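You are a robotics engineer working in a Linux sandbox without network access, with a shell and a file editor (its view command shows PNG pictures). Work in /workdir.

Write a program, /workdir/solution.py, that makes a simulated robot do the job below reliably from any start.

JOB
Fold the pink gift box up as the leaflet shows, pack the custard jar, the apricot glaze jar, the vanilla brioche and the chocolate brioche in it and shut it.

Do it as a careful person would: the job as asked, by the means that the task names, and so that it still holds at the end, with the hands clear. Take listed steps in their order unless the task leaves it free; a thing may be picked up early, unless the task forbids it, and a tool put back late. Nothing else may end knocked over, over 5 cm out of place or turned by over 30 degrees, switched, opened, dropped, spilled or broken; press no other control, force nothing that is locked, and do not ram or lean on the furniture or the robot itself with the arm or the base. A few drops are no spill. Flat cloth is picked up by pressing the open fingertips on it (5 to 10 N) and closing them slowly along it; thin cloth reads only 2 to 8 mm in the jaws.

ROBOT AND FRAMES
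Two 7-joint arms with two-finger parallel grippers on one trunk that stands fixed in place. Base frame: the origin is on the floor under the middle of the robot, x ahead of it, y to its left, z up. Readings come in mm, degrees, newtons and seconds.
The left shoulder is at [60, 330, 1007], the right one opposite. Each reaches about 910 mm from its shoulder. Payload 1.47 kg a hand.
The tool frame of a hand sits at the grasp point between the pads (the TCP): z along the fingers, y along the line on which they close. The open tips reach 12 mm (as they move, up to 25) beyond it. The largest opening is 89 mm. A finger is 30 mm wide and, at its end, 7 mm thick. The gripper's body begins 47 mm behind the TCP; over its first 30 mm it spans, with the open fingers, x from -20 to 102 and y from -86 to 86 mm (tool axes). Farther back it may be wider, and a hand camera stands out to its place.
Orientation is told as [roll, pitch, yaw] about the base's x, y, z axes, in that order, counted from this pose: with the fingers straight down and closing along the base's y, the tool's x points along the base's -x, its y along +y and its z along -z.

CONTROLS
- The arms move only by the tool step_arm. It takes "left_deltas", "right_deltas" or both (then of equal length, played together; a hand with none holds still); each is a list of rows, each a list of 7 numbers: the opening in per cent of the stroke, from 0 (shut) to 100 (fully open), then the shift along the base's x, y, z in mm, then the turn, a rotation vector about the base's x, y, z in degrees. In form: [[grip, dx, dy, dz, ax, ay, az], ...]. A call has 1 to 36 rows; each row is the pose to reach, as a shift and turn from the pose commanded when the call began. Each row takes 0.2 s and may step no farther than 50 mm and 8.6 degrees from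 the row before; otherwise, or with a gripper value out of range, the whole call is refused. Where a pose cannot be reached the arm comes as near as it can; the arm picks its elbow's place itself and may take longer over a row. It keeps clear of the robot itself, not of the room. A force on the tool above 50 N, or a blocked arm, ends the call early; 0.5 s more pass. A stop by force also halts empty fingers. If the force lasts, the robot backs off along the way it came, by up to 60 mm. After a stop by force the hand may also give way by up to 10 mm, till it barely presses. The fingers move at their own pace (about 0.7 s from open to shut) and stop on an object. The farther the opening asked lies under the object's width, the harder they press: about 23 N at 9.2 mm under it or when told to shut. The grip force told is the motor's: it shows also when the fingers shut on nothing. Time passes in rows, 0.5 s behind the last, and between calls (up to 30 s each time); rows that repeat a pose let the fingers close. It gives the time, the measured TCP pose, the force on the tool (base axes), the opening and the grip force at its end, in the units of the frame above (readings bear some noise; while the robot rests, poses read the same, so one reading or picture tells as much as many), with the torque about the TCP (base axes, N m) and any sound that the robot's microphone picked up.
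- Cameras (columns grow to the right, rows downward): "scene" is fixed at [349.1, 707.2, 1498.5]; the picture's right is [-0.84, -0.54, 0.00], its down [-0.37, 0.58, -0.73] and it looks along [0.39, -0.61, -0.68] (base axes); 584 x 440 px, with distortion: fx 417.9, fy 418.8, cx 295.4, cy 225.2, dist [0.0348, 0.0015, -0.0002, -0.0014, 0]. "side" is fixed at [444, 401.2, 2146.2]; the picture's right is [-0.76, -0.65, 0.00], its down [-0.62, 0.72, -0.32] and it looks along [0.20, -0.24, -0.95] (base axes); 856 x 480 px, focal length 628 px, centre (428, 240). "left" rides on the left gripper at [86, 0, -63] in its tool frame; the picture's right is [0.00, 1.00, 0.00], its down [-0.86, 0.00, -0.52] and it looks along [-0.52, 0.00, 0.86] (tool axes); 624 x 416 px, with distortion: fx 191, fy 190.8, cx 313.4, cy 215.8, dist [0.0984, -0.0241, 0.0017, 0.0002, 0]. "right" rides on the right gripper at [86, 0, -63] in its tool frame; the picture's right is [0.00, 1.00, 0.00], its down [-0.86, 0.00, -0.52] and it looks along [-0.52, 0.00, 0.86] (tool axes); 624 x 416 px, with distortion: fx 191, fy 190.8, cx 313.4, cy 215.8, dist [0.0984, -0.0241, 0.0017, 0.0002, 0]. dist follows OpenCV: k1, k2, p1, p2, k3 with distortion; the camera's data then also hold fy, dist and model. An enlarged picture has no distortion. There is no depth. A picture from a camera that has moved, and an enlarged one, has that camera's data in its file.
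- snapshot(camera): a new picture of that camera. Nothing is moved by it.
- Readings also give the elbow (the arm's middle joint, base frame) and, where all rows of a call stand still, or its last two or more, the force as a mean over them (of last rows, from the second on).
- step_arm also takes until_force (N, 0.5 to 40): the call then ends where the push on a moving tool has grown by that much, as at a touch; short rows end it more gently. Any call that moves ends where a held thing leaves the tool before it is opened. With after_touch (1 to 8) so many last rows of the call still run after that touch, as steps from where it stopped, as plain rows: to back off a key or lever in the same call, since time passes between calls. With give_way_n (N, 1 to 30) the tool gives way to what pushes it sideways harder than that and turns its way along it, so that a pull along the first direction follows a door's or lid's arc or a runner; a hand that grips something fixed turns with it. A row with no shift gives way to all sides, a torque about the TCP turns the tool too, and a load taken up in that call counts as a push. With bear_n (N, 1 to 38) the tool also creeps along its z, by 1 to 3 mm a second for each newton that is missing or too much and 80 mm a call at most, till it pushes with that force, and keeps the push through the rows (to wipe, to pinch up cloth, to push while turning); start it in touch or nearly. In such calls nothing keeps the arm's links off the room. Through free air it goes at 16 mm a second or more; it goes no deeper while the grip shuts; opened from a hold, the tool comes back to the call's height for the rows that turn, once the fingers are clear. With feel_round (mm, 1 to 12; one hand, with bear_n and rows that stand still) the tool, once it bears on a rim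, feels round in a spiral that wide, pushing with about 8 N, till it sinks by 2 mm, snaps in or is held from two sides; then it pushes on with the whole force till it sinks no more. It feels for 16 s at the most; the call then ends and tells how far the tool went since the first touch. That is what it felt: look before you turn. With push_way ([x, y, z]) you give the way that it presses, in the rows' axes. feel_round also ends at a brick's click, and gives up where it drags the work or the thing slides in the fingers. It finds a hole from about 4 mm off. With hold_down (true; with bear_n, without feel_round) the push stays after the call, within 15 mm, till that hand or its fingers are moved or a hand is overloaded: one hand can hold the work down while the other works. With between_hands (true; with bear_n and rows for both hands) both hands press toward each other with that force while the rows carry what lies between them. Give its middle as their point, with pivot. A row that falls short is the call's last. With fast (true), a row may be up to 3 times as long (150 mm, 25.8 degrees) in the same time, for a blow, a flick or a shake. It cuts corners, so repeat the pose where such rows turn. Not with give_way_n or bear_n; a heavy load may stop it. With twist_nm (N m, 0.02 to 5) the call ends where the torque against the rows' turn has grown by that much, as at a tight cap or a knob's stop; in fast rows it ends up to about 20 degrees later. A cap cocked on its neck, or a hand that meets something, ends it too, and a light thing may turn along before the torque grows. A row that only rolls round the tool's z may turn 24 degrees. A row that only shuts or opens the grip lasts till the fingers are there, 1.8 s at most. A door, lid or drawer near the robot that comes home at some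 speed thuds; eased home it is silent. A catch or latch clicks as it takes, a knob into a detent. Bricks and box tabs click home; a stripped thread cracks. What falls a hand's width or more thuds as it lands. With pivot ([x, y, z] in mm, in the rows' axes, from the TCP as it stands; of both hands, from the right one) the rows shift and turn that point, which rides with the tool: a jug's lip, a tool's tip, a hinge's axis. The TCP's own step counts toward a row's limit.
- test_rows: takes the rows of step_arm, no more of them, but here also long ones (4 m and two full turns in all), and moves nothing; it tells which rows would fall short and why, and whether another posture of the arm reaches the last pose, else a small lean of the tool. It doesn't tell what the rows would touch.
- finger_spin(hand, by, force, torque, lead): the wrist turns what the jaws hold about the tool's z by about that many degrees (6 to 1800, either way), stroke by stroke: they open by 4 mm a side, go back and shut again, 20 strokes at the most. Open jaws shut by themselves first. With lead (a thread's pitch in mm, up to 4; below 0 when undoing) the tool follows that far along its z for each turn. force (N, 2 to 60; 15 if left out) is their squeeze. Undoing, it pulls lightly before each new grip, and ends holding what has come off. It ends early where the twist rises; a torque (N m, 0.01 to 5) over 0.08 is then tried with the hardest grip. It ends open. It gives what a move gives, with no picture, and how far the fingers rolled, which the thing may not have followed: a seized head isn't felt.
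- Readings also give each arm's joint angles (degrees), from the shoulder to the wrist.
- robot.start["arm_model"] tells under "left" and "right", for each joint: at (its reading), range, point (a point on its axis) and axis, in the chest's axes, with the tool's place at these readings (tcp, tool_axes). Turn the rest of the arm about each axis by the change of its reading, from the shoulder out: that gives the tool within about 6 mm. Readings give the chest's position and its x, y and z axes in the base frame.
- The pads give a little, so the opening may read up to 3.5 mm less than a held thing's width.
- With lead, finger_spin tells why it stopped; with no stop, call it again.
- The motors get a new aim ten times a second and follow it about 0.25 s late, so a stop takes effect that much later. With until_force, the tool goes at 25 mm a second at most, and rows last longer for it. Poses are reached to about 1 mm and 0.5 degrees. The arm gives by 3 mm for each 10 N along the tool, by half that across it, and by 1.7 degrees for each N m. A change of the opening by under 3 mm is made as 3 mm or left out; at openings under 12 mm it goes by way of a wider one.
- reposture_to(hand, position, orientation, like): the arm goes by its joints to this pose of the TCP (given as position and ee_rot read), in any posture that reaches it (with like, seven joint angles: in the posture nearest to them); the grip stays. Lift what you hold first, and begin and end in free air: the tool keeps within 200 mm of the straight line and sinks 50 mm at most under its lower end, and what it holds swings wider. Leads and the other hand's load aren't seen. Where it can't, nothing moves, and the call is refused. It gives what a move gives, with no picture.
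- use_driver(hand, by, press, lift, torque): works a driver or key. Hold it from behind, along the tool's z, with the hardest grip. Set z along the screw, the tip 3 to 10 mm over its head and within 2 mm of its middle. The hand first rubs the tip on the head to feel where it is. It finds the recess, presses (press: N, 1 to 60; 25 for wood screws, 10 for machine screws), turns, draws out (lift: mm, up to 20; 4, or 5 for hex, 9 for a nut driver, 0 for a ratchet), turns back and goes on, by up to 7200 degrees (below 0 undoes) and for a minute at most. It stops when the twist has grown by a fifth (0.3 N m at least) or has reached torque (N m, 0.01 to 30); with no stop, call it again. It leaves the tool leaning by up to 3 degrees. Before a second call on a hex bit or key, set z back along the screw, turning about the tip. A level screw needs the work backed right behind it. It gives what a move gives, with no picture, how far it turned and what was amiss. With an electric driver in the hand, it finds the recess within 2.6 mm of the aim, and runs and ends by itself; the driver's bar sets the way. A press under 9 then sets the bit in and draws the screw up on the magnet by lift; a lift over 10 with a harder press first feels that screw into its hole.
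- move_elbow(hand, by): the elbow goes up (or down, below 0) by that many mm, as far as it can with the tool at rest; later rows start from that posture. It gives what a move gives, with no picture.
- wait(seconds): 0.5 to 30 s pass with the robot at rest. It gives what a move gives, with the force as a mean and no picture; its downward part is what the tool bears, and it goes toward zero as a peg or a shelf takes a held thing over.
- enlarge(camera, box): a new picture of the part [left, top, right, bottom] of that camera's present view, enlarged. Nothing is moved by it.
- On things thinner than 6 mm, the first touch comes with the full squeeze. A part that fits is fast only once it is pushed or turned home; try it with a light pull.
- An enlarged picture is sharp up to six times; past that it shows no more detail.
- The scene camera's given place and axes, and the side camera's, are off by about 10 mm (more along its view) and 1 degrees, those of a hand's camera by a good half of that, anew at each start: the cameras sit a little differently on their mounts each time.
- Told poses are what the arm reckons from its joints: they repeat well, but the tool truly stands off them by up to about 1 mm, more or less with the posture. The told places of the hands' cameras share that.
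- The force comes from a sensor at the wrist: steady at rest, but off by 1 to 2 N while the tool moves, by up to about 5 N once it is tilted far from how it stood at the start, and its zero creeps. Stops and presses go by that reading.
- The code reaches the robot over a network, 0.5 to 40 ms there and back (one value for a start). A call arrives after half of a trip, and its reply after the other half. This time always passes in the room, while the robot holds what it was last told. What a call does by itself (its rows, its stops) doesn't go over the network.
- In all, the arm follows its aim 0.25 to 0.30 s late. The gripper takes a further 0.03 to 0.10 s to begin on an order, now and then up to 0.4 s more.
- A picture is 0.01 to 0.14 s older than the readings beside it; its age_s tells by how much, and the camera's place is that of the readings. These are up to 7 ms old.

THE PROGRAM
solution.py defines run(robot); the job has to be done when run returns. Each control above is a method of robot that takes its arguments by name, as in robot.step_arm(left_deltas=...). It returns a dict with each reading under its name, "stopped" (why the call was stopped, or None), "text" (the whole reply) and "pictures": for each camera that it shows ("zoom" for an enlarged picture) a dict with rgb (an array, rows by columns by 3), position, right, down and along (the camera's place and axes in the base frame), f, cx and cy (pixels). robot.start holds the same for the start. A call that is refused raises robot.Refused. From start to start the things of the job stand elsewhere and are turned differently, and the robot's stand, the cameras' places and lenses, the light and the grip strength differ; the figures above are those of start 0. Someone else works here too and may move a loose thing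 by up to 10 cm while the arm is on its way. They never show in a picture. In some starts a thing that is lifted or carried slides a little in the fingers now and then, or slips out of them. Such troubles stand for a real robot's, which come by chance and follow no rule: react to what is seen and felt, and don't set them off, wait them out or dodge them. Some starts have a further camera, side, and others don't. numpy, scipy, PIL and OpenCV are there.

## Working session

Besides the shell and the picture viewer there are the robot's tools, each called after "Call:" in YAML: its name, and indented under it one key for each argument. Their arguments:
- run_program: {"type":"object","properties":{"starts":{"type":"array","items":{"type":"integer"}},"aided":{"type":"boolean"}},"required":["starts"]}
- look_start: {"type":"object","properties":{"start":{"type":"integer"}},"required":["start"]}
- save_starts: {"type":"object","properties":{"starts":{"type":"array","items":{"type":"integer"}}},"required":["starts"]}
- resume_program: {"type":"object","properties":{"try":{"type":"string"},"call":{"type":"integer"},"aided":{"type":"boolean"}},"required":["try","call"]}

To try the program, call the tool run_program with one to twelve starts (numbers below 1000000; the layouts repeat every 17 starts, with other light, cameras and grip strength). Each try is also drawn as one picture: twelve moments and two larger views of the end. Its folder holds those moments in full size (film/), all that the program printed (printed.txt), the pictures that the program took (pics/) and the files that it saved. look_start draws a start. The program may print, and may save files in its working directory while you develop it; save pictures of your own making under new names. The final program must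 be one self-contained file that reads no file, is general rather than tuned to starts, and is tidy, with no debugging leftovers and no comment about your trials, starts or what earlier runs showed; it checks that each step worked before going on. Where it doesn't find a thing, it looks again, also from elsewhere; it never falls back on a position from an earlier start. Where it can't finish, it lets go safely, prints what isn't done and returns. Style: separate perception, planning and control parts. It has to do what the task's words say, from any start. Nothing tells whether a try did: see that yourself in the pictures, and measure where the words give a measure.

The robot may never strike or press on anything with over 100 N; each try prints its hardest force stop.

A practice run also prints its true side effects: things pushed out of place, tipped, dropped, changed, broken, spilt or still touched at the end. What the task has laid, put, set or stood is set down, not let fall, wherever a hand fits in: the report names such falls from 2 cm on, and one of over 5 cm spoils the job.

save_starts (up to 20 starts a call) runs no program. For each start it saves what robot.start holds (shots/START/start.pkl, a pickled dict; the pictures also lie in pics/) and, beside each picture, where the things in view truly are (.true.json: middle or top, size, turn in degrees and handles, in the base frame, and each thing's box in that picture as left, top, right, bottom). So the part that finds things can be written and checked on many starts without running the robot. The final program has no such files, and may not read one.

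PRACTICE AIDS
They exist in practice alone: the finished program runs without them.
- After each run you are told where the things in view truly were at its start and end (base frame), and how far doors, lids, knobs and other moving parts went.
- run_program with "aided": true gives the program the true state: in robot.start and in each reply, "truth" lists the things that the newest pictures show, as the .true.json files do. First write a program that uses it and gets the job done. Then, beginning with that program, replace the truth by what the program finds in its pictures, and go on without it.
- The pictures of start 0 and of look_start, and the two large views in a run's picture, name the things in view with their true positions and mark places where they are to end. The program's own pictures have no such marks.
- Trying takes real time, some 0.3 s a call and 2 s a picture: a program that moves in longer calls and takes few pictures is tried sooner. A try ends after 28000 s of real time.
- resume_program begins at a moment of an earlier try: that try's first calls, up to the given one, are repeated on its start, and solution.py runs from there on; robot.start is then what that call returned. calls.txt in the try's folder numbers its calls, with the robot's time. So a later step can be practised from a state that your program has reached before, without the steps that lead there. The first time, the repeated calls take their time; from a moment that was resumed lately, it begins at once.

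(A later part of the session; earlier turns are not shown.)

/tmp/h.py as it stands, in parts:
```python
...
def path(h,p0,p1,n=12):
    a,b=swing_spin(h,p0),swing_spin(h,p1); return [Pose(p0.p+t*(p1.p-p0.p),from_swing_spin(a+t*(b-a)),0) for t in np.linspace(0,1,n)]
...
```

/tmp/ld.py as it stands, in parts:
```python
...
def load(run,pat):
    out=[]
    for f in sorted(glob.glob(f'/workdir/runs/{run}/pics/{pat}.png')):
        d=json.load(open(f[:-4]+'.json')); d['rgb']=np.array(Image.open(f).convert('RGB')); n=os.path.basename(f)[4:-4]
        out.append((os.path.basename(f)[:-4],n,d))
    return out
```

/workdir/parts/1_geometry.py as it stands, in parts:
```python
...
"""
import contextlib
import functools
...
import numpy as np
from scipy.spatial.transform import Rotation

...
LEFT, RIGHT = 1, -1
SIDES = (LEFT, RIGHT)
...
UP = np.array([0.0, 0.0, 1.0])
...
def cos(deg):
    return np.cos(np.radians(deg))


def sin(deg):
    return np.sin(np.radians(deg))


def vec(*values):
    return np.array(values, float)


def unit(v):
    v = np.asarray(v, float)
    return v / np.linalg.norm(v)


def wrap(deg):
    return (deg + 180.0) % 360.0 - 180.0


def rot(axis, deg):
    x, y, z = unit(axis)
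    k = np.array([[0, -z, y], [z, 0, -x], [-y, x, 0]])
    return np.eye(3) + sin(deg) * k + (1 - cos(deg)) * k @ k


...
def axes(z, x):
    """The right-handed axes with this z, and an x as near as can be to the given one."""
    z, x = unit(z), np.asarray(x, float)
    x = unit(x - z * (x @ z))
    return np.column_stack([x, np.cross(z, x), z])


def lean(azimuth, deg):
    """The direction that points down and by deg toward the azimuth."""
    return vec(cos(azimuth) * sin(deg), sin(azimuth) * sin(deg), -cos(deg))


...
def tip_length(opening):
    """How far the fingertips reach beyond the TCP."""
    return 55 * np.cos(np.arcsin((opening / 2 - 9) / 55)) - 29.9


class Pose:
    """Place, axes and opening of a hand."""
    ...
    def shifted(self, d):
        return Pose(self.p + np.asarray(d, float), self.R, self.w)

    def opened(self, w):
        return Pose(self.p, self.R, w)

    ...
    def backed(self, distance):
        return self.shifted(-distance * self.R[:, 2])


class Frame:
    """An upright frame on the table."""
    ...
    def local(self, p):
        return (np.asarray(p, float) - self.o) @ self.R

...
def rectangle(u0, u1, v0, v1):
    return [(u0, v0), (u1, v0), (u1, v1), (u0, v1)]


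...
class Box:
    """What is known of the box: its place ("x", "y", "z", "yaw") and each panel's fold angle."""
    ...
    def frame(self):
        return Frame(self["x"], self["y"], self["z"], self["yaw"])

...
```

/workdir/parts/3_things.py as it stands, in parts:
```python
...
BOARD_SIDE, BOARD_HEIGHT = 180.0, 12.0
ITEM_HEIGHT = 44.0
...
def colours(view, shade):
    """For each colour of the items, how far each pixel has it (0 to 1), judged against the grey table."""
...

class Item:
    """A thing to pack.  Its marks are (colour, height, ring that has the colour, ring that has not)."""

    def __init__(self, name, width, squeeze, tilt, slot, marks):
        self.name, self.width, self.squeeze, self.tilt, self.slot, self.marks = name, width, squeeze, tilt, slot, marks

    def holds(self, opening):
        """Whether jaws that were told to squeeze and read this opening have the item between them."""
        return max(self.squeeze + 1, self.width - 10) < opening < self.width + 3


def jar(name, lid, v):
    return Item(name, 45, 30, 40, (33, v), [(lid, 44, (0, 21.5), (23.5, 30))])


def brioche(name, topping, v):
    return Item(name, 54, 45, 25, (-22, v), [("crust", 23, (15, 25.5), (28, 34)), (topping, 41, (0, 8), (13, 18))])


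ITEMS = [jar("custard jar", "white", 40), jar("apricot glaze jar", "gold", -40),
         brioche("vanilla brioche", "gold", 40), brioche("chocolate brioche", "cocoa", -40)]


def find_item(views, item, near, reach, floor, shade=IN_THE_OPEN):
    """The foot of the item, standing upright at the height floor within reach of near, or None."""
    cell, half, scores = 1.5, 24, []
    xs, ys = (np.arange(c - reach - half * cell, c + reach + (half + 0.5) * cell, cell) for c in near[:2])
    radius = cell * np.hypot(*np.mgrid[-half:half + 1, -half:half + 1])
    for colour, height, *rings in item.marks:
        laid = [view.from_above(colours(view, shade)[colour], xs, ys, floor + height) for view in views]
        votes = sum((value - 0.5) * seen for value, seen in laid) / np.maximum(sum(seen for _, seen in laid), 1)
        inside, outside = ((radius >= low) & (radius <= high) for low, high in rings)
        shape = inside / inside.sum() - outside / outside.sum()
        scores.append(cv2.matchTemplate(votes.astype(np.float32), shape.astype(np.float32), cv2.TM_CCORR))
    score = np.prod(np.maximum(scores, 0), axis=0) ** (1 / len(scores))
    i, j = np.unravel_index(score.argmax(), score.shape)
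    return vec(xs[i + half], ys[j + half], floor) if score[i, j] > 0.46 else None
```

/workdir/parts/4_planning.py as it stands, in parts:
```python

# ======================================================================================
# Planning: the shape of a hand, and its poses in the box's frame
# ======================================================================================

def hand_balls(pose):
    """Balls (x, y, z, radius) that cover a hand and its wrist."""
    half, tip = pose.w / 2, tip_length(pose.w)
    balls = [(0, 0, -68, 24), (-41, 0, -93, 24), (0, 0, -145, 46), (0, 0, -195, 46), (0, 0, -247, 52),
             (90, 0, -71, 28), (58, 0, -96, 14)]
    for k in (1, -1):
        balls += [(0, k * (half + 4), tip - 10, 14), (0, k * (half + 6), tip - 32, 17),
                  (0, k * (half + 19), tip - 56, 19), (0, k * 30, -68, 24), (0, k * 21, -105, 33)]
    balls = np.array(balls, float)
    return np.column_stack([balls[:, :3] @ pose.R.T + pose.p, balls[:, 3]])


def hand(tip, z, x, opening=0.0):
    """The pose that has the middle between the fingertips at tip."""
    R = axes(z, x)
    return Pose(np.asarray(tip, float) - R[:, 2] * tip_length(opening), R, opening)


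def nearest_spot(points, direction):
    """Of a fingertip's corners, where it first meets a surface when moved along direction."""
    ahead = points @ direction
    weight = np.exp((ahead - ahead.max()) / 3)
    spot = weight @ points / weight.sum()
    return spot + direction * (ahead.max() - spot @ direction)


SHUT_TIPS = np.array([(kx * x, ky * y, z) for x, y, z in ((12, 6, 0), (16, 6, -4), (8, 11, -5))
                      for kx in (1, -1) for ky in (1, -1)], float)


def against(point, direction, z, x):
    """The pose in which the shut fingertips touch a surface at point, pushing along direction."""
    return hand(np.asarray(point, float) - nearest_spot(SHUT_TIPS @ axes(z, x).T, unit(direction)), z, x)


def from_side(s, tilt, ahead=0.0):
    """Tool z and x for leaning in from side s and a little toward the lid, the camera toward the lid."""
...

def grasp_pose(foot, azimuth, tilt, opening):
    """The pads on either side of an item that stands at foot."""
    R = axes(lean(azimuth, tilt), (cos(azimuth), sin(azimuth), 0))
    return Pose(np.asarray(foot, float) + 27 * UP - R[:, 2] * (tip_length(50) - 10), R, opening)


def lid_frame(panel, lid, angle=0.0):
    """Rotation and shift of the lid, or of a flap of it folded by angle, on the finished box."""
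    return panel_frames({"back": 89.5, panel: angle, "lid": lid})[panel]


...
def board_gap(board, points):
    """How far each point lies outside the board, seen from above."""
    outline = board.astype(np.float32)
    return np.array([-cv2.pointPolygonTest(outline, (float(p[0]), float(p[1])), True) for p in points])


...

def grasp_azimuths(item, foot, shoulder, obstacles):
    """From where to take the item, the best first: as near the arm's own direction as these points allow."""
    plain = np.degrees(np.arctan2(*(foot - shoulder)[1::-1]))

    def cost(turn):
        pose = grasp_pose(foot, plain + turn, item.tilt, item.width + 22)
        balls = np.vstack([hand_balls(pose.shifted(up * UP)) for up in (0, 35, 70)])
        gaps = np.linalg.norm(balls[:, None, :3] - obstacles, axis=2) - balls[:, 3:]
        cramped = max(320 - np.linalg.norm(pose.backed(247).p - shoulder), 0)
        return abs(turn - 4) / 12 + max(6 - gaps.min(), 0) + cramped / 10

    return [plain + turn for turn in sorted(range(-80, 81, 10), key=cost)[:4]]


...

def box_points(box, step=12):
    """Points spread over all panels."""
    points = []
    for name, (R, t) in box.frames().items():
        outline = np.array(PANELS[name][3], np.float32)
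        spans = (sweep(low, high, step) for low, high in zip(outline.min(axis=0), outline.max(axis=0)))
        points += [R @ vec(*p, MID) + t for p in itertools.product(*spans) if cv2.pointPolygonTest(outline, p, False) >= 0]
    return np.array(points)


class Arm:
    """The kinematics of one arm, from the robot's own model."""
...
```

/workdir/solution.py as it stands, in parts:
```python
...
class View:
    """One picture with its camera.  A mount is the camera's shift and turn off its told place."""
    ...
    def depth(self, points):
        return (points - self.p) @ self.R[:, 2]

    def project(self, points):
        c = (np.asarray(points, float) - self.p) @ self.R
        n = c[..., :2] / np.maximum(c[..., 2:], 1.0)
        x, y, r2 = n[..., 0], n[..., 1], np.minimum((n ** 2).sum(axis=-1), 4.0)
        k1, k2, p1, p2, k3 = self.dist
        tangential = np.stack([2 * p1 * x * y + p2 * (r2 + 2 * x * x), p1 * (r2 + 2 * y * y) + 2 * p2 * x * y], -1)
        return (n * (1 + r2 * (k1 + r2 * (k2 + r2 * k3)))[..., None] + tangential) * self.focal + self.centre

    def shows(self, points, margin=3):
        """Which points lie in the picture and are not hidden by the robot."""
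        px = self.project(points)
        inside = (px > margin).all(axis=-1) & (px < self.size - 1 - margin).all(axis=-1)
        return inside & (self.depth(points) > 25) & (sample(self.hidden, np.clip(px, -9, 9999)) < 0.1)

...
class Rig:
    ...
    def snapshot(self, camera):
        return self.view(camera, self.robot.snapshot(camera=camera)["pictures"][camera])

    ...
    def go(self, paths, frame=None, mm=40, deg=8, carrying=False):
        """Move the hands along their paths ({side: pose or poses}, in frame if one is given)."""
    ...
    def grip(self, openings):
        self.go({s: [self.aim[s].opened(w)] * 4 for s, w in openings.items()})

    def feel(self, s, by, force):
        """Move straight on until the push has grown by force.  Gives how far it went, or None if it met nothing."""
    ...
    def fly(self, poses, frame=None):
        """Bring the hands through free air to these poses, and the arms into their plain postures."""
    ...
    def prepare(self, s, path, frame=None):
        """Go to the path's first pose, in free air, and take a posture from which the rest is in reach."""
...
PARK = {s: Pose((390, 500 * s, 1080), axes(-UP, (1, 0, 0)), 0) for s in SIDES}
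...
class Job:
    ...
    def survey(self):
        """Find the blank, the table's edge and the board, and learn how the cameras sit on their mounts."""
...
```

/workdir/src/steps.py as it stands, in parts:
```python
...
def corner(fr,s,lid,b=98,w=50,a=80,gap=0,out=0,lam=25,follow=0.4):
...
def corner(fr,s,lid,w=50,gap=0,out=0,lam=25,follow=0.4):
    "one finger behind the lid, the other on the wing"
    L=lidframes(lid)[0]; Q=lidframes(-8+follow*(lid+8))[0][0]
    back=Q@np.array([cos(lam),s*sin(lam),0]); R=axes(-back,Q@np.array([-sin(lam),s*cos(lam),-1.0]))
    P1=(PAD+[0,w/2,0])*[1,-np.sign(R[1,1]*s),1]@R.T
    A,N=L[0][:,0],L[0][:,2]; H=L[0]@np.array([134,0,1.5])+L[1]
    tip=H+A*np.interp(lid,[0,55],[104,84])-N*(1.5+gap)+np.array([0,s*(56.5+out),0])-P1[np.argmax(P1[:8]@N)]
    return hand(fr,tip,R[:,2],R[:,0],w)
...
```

View /workdir/view/s.png

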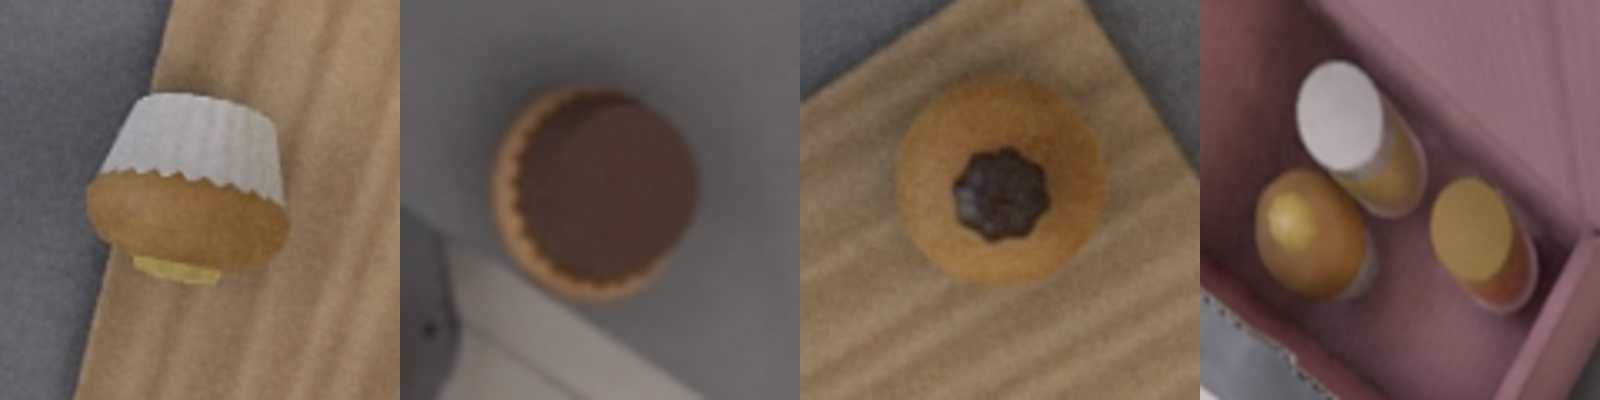

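```bash
cd /workdir && cp -r parts parts_088 && python3 - <<'E'
import re
p='parts/4_planning.py'; s=open(p).read()
old=s[s.index('def grasp_pose('):s.index('def lid_frame(')]
new='''def grasp_pose(point, azimuth, tilt, opening):
    """The pads on either side of point, the fingers leaning by tilt toward the azimuth."""
    R = axes(lean(azimuth, tilt), (cos(azimuth), sin(azimuth), 0))
    return Pose(np.asarray(point, float) - R[:, 2] * (tip_length(50) - 10), R, opening)


'''
s=s.replace(old,new)
old=s[s.index('def grasp_azimuths('):s.index('def box_points(')]
s=s.replace(old,'')
s+='''

# ======================================================================================
# Planning: how to move an item
# ======================================================================================

TILTS = np.arange(-30, 61, 10)  # within these the hand's body clears the table
WAIST = 27.0  # how far above its foot an item is held
TRAVEL = 115.0  # how far above the table an item is carried

Move = collections.namedtuple("Move", "grasp way onward away")
Move.__doc__ = "The hand's pose on an item, the direction from which it comes, its path with the item and its path after."


class Mover:
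    """Plans the right hand's moves of one item, among the box, the board and the other items."""

    def __init__(self, arm, table, board, box, found, others):
        self.arm, self.table, self.board, self.frame = arm, table, board, box.frame
        self.found, self.item, self.others = found, found.item, others
        self.wide = self.item.width + 22
        steps = np.linspace(0, 1, 16)
        top = [(*(board[0] + a * (board[1] - board[0]) + b * (board[3] - board[0])), box["z"] + BOARD_HEIGHT)
               for a in steps for b in steps]
        self.clutter = KDTree(np.vstack([box_points(box), top] + [other.points() for other in others]))

    def gap(self, poses):
        balls = np.vstack([hand_balls(pose) for pose in poses])
        return (self.clutter.query(balls[:, :3])[0] - balls[:, 3]).min()

    def ahead(self, point):
        """The azimuth in which the arm reaches out to the point."""
        return np.degrees(np.arctan2(*(point - self.arm.shoulder)[1::-1]))

    def strain(self, pose):
        span = self.arm.span(pose)
        return max(320 - span, 0, span - 670) / 10

    def grasps(self, turns, tilts, slanting=False):
        """(cost, turn from straight ahead, tilt, way) of the grasps for which there is room, the best first."""
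        point, good = self.found.waist, []
        for turn, tilt in itertools.product(turns, tilts):
            pose = grasp_pose(point, self.ahead(point) + turn, tilt, self.wide)
            for way in [UP, -pose.R[:, 2]][:1 + slanting]:
                gap = self.gap([pose.shifted(way * d) for d in (0, 25, 50, 80)] + [pose.shifted(way * 80 + 45 * UP)])
                if gap > -7:
                    good.append((abs(turn - 4) / 12 + max(6 - gap, 0) + self.strain(pose), turn, tilt, way))
        return sorted(good, key=lambda grasp: grasp[0])

    def into_box(self):
        """Moves that take an upright item round the front of the open lid to its place in the box."""
        item, frame, point, (u, v) = self.item, self.frame, self.found.waist, self.item.slot
        if not self.found.upright or frame.local(point)[1] > -165:
            return
        route = [(-25, -220, TRAVEL), (-25, v, TRAVEL), (min(u, 21), v, 107), (u, v, 79), (u, v, WAIST + 15)]
        route = [frame.pose(grasp_pose(p, 0, item.tilt, item.squeeze)) for p in route]
        away = [frame.pose(grasp_pose(p, 0, item.tilt, item.width + 9)) for p in ((u, v, WAIST), (u - 10, v, 82), (-40, v, 137))]
        for _, turn, tilt, way in self.grasps(range(-80, 81, 10), [item.tilt])[:4]:
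            lifted = grasp_pose((*point[:2], frame.o[2] + 102), self.ahead(point) + turn, tilt, item.squeeze)
            aside = lifted.shifted(frame.R @ (0, min(-240 - frame.local(lifted.p)[1], 0), 3))
            yield Move(grasp_pose(point, self.ahead(point) + turn, tilt, self.wide), way, [lifted, aside] + route, away)

    def clear_spots(self):
        """Points on the table or the board, right of the box, where an item can be set down and taken again."""
        grid = self.frame.point([(u, v, 0) for u in range(-40, 161, 40) for v in range(-560, -220, 40)])
        return [spot + BOARD_HEIGHT * UP * (outside < 0) for spot, outside in zip(grid, board_gap(self.board, grid))
                if self.table.local(spot)[0] > 65 and spot[1] > self.board[:, 1].min() + 40 and abs(outside) > 34
                and all(np.linalg.norm((other.middle - spot)[:2]) > 86 for other in self.others)]

    def transfer(self, turn, tilt, way, end_tilt):
        """The best move from this grasp to a clear spot, where the fingers lean by end_tilt, or None."""
        point, best = self.found.waist, (np.inf, None)
        grasp = grasp_pose(point, self.ahead(point) + turn, tilt, self.wide)
        start = vec(*(point + 80 * way)[:2], self.frame.o[2] + TRAVEL, turn, tilt)
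        for spot, end_turn in itertools.product(self.clear_spots(), range(-60, 61, 30)):
            end = vec(*spot[:2], start[2], end_turn, end_tilt)
            down = grasp_pose(spot + WAIST * UP, self.ahead(spot) + end_turn, end_tilt, self.wide)
            cost = (self.strain(down) + abs(end_turn) / 30 + abs(end_turn - turn) / 90 + np.linalg.norm(spot - point) / 150
                    + abs(np.linalg.norm((spot - self.arm.shoulder)[:2]) - 520) / 50)
            if cost < best[0]:
                across = [grasp_pose(q[:3], self.ahead(q[:3]) + q[3], q[4], self.item.squeeze) for q in np.linspace(start, end, 9)]
                away = [down.shifted(up * UP) for up in (0, 30, 60, 110)]
                gap = min(self.gap(across), self.gap(away))
                cost += max(12 - gap, 0)
                if gap > -3 and cost < best[0]:
                    onward = [grasp.shifted(80 * way)] + across + [down.shifted(15 * UP)]
                    best = (cost, Move(grasp, way, [pose.opened(self.item.squeeze) for pose in onward], away))
        return best[1]

    def onto_clear_spot(self, wanted=0):
        """Moves that bring the item into the clear and, as far as one turn of the hand allows, onto its foot."""
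        axis, plain, options = self.found.axis, self.ahead(self.found.waist), []
        heading = np.degrees(np.arctan2(axis[1], axis[0])) - plain
        turns = range(-180, 180, 20) if abs(axis[2]) > 0.9 else wrap(heading + vec(0, 180))
        for cost, turn, tilt, way in self.grasps(turns, TILTS, slanting=True):
            pitch = np.degrees(np.arctan2(axis @ lean(plain + turn, 90), axis[2]))
            for rest in (0, self.item.lying, -self.item.lying, 180):
                end_tilt = tilt + wrap(pitch - rest)
                short = abs(end_tilt - np.clip(end_tilt, TILTS[0], TILTS[-1]))
                if short < 20:
                    options.append((cost + abs(abs(rest) - wanted) / 4 + short / 5, turn, tilt, way, np.clip(end_tilt, TILTS[0], TILTS[-1])))
        moves = (self.transfer(*option[1:]) for option in sorted(options, key=lambda option: option[0])[:12])
        return (move for move in moves if move)

    def moves(self):
        return itertools.chain(self.into_box(), self.onto_clear_spot())
'''
open(p,'w').write(s)
p='parts/1_geometry.py'; s=open(p).read()
s=s.replace('import contextlib','import collections\nimport contextlib').replace('from scipy.spatial.transform','from scipy.spatial import KDTree\nfrom scipy.spatial.transform')
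open(p,'w').write(s)
p='parts/3_things.py'; s=open(p).read()
s=s[:s.index('class Item:')]+'''class Item:
    """A thing to pack, round about its axis.

    Its profile runs from its foot to its top, as (radius, height, colour up to there).  It is taken with the fingers
    leaning by tilt and told to close to squeeze.  When it lies on its side, its axis leans by lying.
    """

    def __init__(self, name, slot, profile, squeeze, tilt, lying):
        self.name, self.slot, self.squeeze, self.tilt, self.lying = name, slot, squeeze, tilt, lying
        self.width = 2 * max(corner[0] for corner in profile)
        points, normals, self.colours = [], [], []
        for (r0, z0, _), (r1, z1, colour) in zip([(0, 0, None)] + profile, profile):
            count = max(1, round(np.hypot(r1 - r0, z1 - z0) / 5))
            for t in (np.arange(count) + 0.5) / count:
                r, z, (out, up) = r0 + t * (r1 - r0), z0 + t * (z1 - z0), unit([z1 - z0, r0 - r1])
                for turn in np.linspace(0, 360, int(r * 1.2) + 1, endpoint=False):
                    points.append((r * cos(turn), r * sin(turn), z - ITEM_HEIGHT / 2))
                    normals.append((out * cos(turn), out * sin(turn), up))
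                    self.colours.append(colour)
        self.points, self.normals, self.colours = np.array(points), np.array(normals), np.array(self.colours)


def jar(name, v, filling, lid):
    profile = [(21, 0, filling), (22, 30, filling), (22, 36, "glass"), (22.5, 44, lid), (0, 44, lid)]
    return Item(name, (33, v), profile, squeeze=30, tilt=40, lying=90)


def brioche(name, v, case, topping):
    profile = [(19, 0, case), (24.5, 22, case), (27, 27, "crust"), (23, 35, "crust"), (12, 40, "crust"),
               (10, 44, topping), (0, 44, topping)]
    return Item(name, (-22, v), profile, squeeze=45, tilt=25, lying=72)


ITEMS = [jar("custard jar", 40, "gold", "white"), jar("apricot glaze jar", -40, "crust", "gold"),
         brioche("vanilla brioche", 40, "white", "gold"), brioche("chocolate brioche", -40, "cocoa", "cocoa")]


class Found:
    """An item as it stands or lies: its middle, and its axis from foot to top."""

    def __init__(self, item, middle, axis):
        self.item, self.middle, self.axis, self.upright = item, middle, axis, axis[2] > 0.9
        self.waist = middle + axis * (5 if axis[2] > -0.9 else -2)

    def points(self):
        return self.middle + self.item.points @ axes(self.axis, (0.6, 0.3, 0.7)).T
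'''
open(p,'w').write(s)
E
cat > /tmp/h1.py <<'E'

import pickle, traceback
def run(robot):
    job=Job(robot); rig=job.rig; job.survey(); rig.fly({LEFT:PARK[LEFT]})
    pickle.dump(dict(mounts=rig.mounts,box=job.box.values,table=(*job.table.o,job.table.yaw),board=job.board),open("survey.pkl","wb"))
    AX={i.name:UP for i in ITEMS}; T={}; log=[]
    def shot(tag):
        r=robot.snapshot(camera="right")
        for t in r["truth"]: T[t["name"]]=t
        log.append((tag,{k:(np.array(v) if k=="rgb" else v) for k,v in r["pictures"]["right"].items()},[t for t in r["truth"] if t["name"] in AX],dict(AX)))
    def views():
        m=job.board.mean(0)
        for spot in (m,m+(60,-70),m+(-40,90)):
            d=spot-rig.arm[RIGHT].shoulder[:2]
            rig.fly({RIGHT:grasp_pose((*spot,job.box["z"]+227),np.degrees(np.arctan2(d[1],d[0])),30,88)}); shot("far")
    def F(i): return Found(i,np.array(T[i.name]["centre"],float),AX[i.name])
    views()
    try:
      for wanted in (90,180,90,0):
        for item in ITEMS:
            f=F(item); mv=Mover(rig.arm[RIGHT],job.table,job.board,job.box,f,[F(o) for o in ITEMS if o is not item])
            for k,move in enumerate(mv.onto_clear_spot(wanted if wanted!=90 else item.lying)):
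                down=[move.grasp.shifted(80*move.way+45*UP)]+[move.grasp.shifted(d*move.way) for d in (80,0)]
                try: rig.prepare(RIGHT,down+move.onward); break
                except OutOfReach: pass
            else: print("no move",item.name); continue
            rig.go({RIGHT:down[1]}); shot("near")
            rig.go({RIGHT:move.grasp.shifted(45*move.way)}); met=rig.feel(RIGHT,-45*move.way,4); rig.grip({RIGHT:item.squeeze})
            g=(rig.readings["right_opening"],rig.readings["right_gripper_force"])
            rig.go({RIGHT:rig.aim[RIGHT].shifted(8*UP)},mm=4,carrying=True); rig.go({RIGHT:move.onward},mm=28,carrying=True)
            d=rig.feel(RIGHT,-28*UP,2); rig.grip({RIGHT:move.away[0].w}); rig.go({RIGHT:move.away[1:]})
            a=move.onward[-1].R@move.grasp.R.T@f.axis; tl=np.degrees(np.arccos(a[2])); hd=np.degrees(np.arctan2(a[1],a[0]))
            shot("skip"); t=T[item.name]
            AX[item.name]=lean(hd,180-t["tilt"]); shot("near")
            tt=lambda q:round(np.degrees(np.arctan2(q.R[2,0],-q.R[2,2])))
            print(item.name[:5],"opt",k,"tilt",tt(move.grasp),tt(move.onward[-1]),"way%.1f"%move.way[2],"met",met,"grip",g,"down",d and round(d),"exp %.0f/%.0f"%(tl,hd),"true",t["tilt"],t["yaw"],t["centre"],np.round(move.away[0].backed(-13).p))
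        views()
    except Exception: traceback.print_exc()
    pickle.dump(log,open("log.pkl","wb"))
E
cat parts/[1-7]_*.py /tmp/h1.py > solution.py; python3 -m py_compile solution.py; python3 - <<'E'
import solution as S, numpy as np, pickle, time
from solution import *
st=pickle.load(open('shots/1/start.pkl','rb'))
arm=Arm(st["arm_model"]["right"],np.array(st["chest position"]),np.array(st["chest axes"]).T)
box=Box({"x":528,"y":169,"z":740,"yaw":0,"front":90,"back":90,"lid":-8,**{(p,s):90 for p in("outer","top","inner","front ear","back ear") for s in SIDES}})
board=np.array(rectangle(-90,90,-90,90))@rot(UP,40)[:2,:2].T+(583,-207); table=Frame(410,0,740,0)
oth=[Found(ITEMS[2],vec(589,-144,774),UP)]
for f in [Found(ITEMS[3],vec(450,-95,762),-UP),Found(ITEMS[3],vec(598,24,764),lean(100,108)),Found(ITEMS[3],vec(598,24,764),lean(10,108)),Found(ITEMS[3],vec(520,150,767),lean(10,108)),Found(ITEMS[3],vec(520,150,767),lean(80,108)),Found(ITEMS[3],vec(577,-271,774),UP)]:
    t=time.time(); m=Mover(arm,table,board,box,f,oth); mv=next(m.moves(),None)
    tt=lambda q:(round(np.degrees(np.arctan2(q.R[2,0],-q.R[2,2]))),round(np.degrees(np.arctan2(q.R[1,0],q.R[0,0]))))
    print(f.middle,len(m.clear_spots()),mv and (tt(mv.grasp),np.round(mv.way,1),tt(mv.onward[-1]),np.round(mv.onward[-1].p)),round(time.time()-t,1))
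E
```

```text
[450. -95. 762.] 9 ((-30, 31), array([0., 0., 1.]), (60, 1), array([477., -71., 788.])) 0.1
[598.  24. 764.] 9 None 0.0
[598.  24. 764.] 9 ((-30, 10), array([0.5, 0.1, 0.9]), (42, -23), array([ 560., -268.,  803.])) 0.0
[520. 150. 767.] 9 ((30, 10), array([0., 0., 1.]), (30, 31), array([483., -74., 793.])) 0.0
[520. 150. 767.] 9 None 0.0
[ 577. -271.  774.] 9 ((25, 7), array([0., 0., 1.]), (25, 0), array([501., 129., 794.])) 0.1
```

Call:
run_program:
  starts: [103,15]
  aided: true

```text
start 103: the program ran to its end; ended at 178 s after 118 calls; force stops 0; side effects: none; picture: runs/092_start103/film.png
truly, at the start (base frame, mm): pink gift box middle [588.0, 241.0, 741.0], turned -142.0 degrees; custard jar middle [520.0, -201.0, 774.0], turned -140.0 degrees; pink gift box inside top [591.0, 238.0, 743.0], turned -142.0 degrees; apricot glaze jar middle [647.0, -213.0, 774.0], turned -140.0 degrees; vanilla brioche middle [589.0, -144.0, 774.0], turned 40.0 degrees; chocolate brioche middle [577.0, -271.0, 774.0], turned 40.0 degrees; pink gift box right front ear middle [427.0, 240.0, 741.0], turned to -0.0 degrees (shut 90.0, open 0.0); pink gift box right outer wall middle [478.0, 156.0, 741.0], turned to 0.0 degrees (shut 90.0, open 0.0); pink gift box right wall top middle [447.0, 132.0, 741.0], turned to 0.0 degrees (shut 90.0, open 0.0); pink gift box front wall middle [528.0, 319.0, 741.0], turned to 0.0 degrees (shut 90.0, open 0.0); pink gift box right inner wall middle [417.0, 109.0, 741.0], turned to 0.0 degrees (shut 90.0, open 0.0); pink gift box right back ear middle [546.0, 84.0, 741.0], turned to 0.0 degrees (shut 90.0, open 0.0); pink gift box back wall middle [649.0, 162.0, 741.0], turned to -0.0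 degrees (shut 90.0, open 0.0); pink gift box left front ear middle [631.0, 397.0, 741.0], turned to -0.0 degrees (shut 90.0, open 0.0); pink gift box left outer wall middle [699.0, 325.0, 741.0], turned to 0.0 degrees (shut 90.0, open 0.0); pink gift box right lid wing middle [615.0, 11.0, 741.0], turned to 0.0 degrees (shut 90.0, open 0.0)
truly, at the end (base frame, mm): pink gift box middle [589.0, 241.0, 742.0], turned -143.0 degrees; custard jar middle [495.0, -31.0, 762.0], turned -114.0 degrees; pink gift box inside top [591.0, 238.0, 743.0], turned -143.0 degrees; apricot glaze jar middle [647.0, -213.0, 774.0], turned -140.0 degrees; vanilla brioche middle [589.0, -144.0, 774.0], turned 40.0 degrees; chocolate brioche middle [577.0, -271.0, 774.0], turned 40.0 degrees; small serving board middle [583.0, -207.0, 746.0], turned -140.0 degrees; pink gift box right lid wing middle [615.0, 11.0, 741.0], turned to 0.0 degrees (shut 90.0, open 0.0); pink gift box right back ear middle [546.0, 84.0, 742.0], turned to 0.0 degrees (shut 90.0, open 0.0); pink gift box right inner wall middle [417.0, 109.0, 741.0], turned to -0.0 degrees (shut 90.0, open 0.0); pink gift box tuck flap middle [766.0, 9.0, 741.0], turned to -0.0 degrees (shut 90.0, open 0.0); pink gift box lid middle [709.0, 84.0, 741.0], turned to 0.0 degrees (shut 90.0, open 0.0); pink gift box right wall top middle [447.0, 132.0, 741.0], turned to -0.0 degrees (shut 90.0, open 0.0); pink gift box right outer wall middle [478.0, 156.0, 742.0], turned to -0.0 degrees (shut 90.0, open 0.0); pink gift box back wall middle [649.0, 162.0, 741.0], turned to -0.0 degrees (shut 90.0, open 0.0); pink gift box front wall middle [528.0, 319.0, 742.0], turned to 0.0 degrees (shut 90.0, open 0.0)
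truly, parts that move: pink gift box right front ear turns from 90 (shut) to 0 (open) degrees: -0 at the start, -0 to -0 on the way, -0 at the end; pink gift box right outer wall turns from 90 (shut) to 0 (open) degrees: 0 at the start, 0 to 0 on the way, -0 at the end; pink gift box right wall top turns from 90 (shut) to 0 (open) degrees: 0 at the start, 0 to 0 on the way, -0 at the end; pink gift box front wall turns from 90 (shut) to 0 (open) degrees: 0 at the start, 0 to 0 on the way, 0 at the end; pink gift box right inner wall turns from 90 (shut) to 0 (open) degrees: 0 at the start, 0 to 0 on the way, -0 at the end; pink gift box right back ear turns from 90 (shut) to 0 (open) degrees: 0 at the start, 0 to 0 on the way, 0 at the end; pink gift box back wall turns from 90 (shut) to 0 (open) degrees: -0 at the start, -0 to -0 on the way, -0 at the end; pink gift box left front ear turns from 90 (shut) to 0 (open) degrees: -0 at the start, -0 to -0 on the way, 0 at the end
custa opt 0 tilt -20 60 way1.0 met None grip (44.4, 25.7) down 14 exp 80/-146 true 91 -53.0 [498.0, -31.0, 762.0] [495. -31. 766.]
no move apricot glaze jar
no move vanilla brioche
no move chocolate brioche
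custa opt 0 tilt -30 59 way1.0 met None grip (44.1, 25.7) down 23 exp 180/-58 true 180 12.0 [496.0, -31.0, 762.0] [495. -31. 766.]
no move apricot glaze jar
no move vanilla brioche
no move chocolate brioche
custa opt 0 tilt -30 60 way1.0 met None grip (44.4, 25.8) down 18 exp 90/34 true 91 -53.0 [500.0, -32.0, 762.0] [495. -31. 766.]
no move apricot glaze jar
no move vanilla brioche
no move chocolate brioche
custa opt 0 tilt -30 60 way1.0 met None grip (44.4, 26.2) down 14 exp 1/34 true 0 -114.0 [495.0, -31.0, 762.0] [495. -31. 766.]
no move apricot glaze jar
no move vanilla brioche
no move chocolate brioche

start 15: the program ran to its end; ended at 348 s after 225 calls; force stops 0; side effects: custard jar was let fall 4 cm into its place; picture: runs/092_start15/film.png
truly, at the start (base frame, mm): pink gift box middle [552.0, 134.0, 741.0], turned -116.0 degrees; custard jar middle [660.0, -205.0, 774.0], turned -165.0 degrees; pink gift box inside top [555.0, 133.0, 743.0], turned -116.0 degrees; apricot glaze jar middle [770.0, -268.0, 774.0], turned -165.0 degrees; vanilla brioche middle [747.0, -181.0, 774.0], turned 15.0 degrees; chocolate brioche middle [683.0, -292.0, 774.0], turned 15.0 degrees; pink gift box front wall middle [462.0, 178.0, 741.0], turned to 0.0 degrees (shut 90.0, open 0.0); pink gift box right front ear middle [407.0, 61.0, 741.0], turned to -0.0 degrees (shut 90.0, open 0.0); pink gift box right outer wall middle [491.0, 9.0, 741.0], turned to 0.0 degrees (shut 90.0, open 0.0); pink gift box right inner wall middle [458.0, -60.0, 741.0], turned to 0.0 degrees (shut 90.0, open 0.0); pink gift box right wall top middle [474.0, -26.0, 741.0], turned to 0.0 degrees (shut 90.0, open 0.0); pink gift box left front ear middle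 [519.0, 293.0, 741.0], turned to -0.0 degrees (shut 90.0, open 0.0); pink gift box back wall middle [641.0, 91.0, 741.0], turned to -0.0 degrees (shut 90.0, open 0.0); pink gift box right back ear middle [584.0, -24.0, 741.0], turned to 0.0 degrees (shut 90.0, open 0.0); pink gift box left outer wall middle [612.0, 260.0, 741.0], turned to 0.0 degrees (shut 90.0, open 0.0); pink gift box left wall top middle [629.0, 295.0, 741.0], turned to 0.0 degrees (shut 90.0, open 0.0)
truly, at the end (base frame, mm): pink gift box middle [552.0, 134.0, 741.0], turned -116.0 degrees; custard jar middle [553.0, -238.0, 762.0], turned -134.0 degrees; pink gift box inside top [555.0, 133.0, 743.0], turned -116.0 degrees; apricot glaze jar middle [556.0, -138.0, 762.0], turned 77.0 degrees; vanilla brioche middle [488.0, -381.0, 765.0], turned 101.0 degrees; chocolate brioche middle [479.0, -279.0, 764.0], turned 42.0 degrees; pink gift box right lid wing middle [679.0, -59.0, 742.0], turned to 0.0 degrees (shut 90.0, open 0.0); small serving board middle [715.0, -237.0, 746.0], turned -165.0 degrees; pink gift box right back ear middle [584.0, -24.0, 742.0], turned to 0.0 degrees (shut 90.0, open 0.0); pink gift box lid middle [730.0, 49.0, 742.0], turned to -0.0 degrees (shut 90.0, open 0.0); pink gift box tuck flap middle [815.0, 8.0, 741.0], turned to 0.0 degrees (shut 90.0, open 0.0); pink gift box right inner wall middle [458.0, -60.0, 742.0], turned to -0.0 degrees (shut 90.0, open 0.0); pink gift box right wall top middle [475.0, -26.0, 742.0], turned to -0.0 degrees (shut 90.0, open 0.0); pink gift box right outer wall middle [491.0, 9.0, 742.0], turned to 0.0 degrees (shut 90.0, open 0.0); pink gift box back wall middle [642.0, 91.0, 742.0], turned to 0.0 degrees (shut 90.0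, open 0.0); pink gift box left lid wing middle [782.0, 155.0, 742.0], turned to 0.0 degrees (shut 90.0, open 0.0)
truly, parts that move: pink gift box front wall turns from 90 (shut) to 0 (open) degrees: 0 at the start, 0 to 0 on the way, 0 at the end; pink gift box right front ear turns from 90 (shut) to 0 (open) degrees: -0 at the start, -0 to -0 on the way, 0 at the end; pink gift box right outer wall turns from 90 (shut) to 0 (open) degrees: 0 at the start, 0 to 0 on the way, 0 at the end; pink gift box right inner wall turns from 90 (shut) to 0 (open) degrees: 0 at the start, 0 to 0 on the way, -0 at the end; pink gift box right wall top turns from 90 (shut) to 0 (open) degrees: 0 at the start, 0 to 0 on the way, -0 at the end; pink gift box left front ear turns from 90 (shut) to 0 (open) degrees: -0 at the start, -0 to -0 on the way, 0 at the end; pink gift box back wall turns from 90 (shut) to 0 (open) degrees: -0 at the start, -0 to -0 on the way, 0 at the end; pink gift box right back ear turns from 90 (shut) to 0 (open) degrees: 0 at the start, 0 to 0 on the way, 0 at the end
custa opt 0 tilt 60 -30 way1.0 met None grip (44.7, 27.8) down 21 exp 90/12 true 90 -78.0 [551.0, -227.0, 762.0] [ 556. -225.  767.]
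apric opt 0 tilt 50 -30 way1.0 met None grip (44.3, 27.8) down 17 exp 80/21 true 91 109.0 [553.0, -136.0, 762.0] [ 555. -135.  767.]
no move vanilla brioche
no move chocolate brioche
custa opt 0 tilt 60 -30 way1.0 met None grip (44.1, 27.4) down 25 exp 180/-3 true 180 3.0 [557.0, -224.0, 762.0] [ 556. -225.  767.]
apric opt 0 tilt 40 -30 way1.0 met None grip (44.1, 27.8) down 19 exp 161/21 true 91 109.0 [553.0, -136.0, 762.0] [ 555. -135.  767.]
vanil opt 0 tilt 50 -22 way1.0 met None grip (47.7, 5.4) down 16 exp 72/7 true 0 15.0 [747.0, -181.0, 774.0] [ 485. -279.  767.]
choco opt 0 tilt 50 -22 way1.0 met None grip (47.2, 4.5) down 20 exp 72/7 true 0 15.0 [683.0, -292.0, 774.0] [ 485. -279.  767.]
custa opt 0 tilt -30 60 way1.0 met None grip (44.1, 28.1) down 0 exp 90/42 true 180 3.0 [557.0, -224.0, 762.0] [ 556. -224.  767.]
apric opt 0 tilt -30 -29 way1.0 met None grip (44.1, 27.8) down 20 exp 90/21 true 91 109.0 [553.0, -136.0, 762.0] [ 555. -135.  767.]
vanil opt 0 tilt 50 -22 way1.0 met None grip (44.7, 0.1) down -1 exp 72/7 true 0 15.0 [747.0, -181.0, 774.0] [ 485. -279.  767.]
choco opt 0 tilt 50 -22 way1.0 met None grip (44.7, 0.1) down -1 exp 72/7 true 0 15.0 [683.0, -292.0, 774.0] [ 485. -279.  767.]
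custa opt 0 tilt -30 60 way1.0 met None grip (50.8, 28.1) down 0 exp 90/42 true 180 3.0 [557.0, -224.0, 762.0] [ 556. -224.  767.]
apric opt 0 tilt -30 60 way1.0 met None grip (44.1, 27.6) down 19 exp 1/-9 true 91 77.0 [556.0, -138.0, 762.0] [ 555. -135.  767.]
no move vanilla brioche
no move chocolate brioche
```

```bash
cd /workdir && cat > /tmp/crops.py <<'E'
import pickle,sys,numpy as np
sys.path.insert(0,'.')
from solution import *
from PIL import Image,ImageDraw
out=[]
for r in sys.argv[1:]:
    L=pickle.load(open(f'runs/{r}/log.pkl','rb')); S=pickle.load(open(f'runs/{r}/survey.pkl','rb'))
    for k,(tag,pic,tr,ax) in enumerate(L):
        v=View("right",pic,S['mounts']['right'])
        for t in tr:
            c=np.array(t['centre'],float); d=np.linalg.norm(c-v.p)
            if tag!="skip" and (t['tilt']>5) and d<330 and v.shows(c[None])[0]:
                x,y=v.project(c); h=45*191/v.depth(c)
                im=Image.fromarray(np.asarray(pic['rgb'],np.uint8)).crop((int(x-h),int(y-h),int(x+h),int(y+h))).resize((190,190),Image.BICUBIC).point(lambda v:int(255*(v/255)**0.8))
                ImageDraw.Draw(im).text((2,2),f"{r[-3:]} {k} {t['name'][:5]} {t['tilt']}",fill=(255,255,0)); out.append(im)
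print(len(out)); out=out[::max(1,len(out)//32)][:40]
m=Image.new('RGB',(190*8,190*((len(out)+7)//8)))
for i,im in enumerate(out): m.paste(im,(i%8*190,i//8*190))
m.save('view/s.png')
E
python3 /tmp/crops.py 092_start103 092_start15
```

```text
17
```

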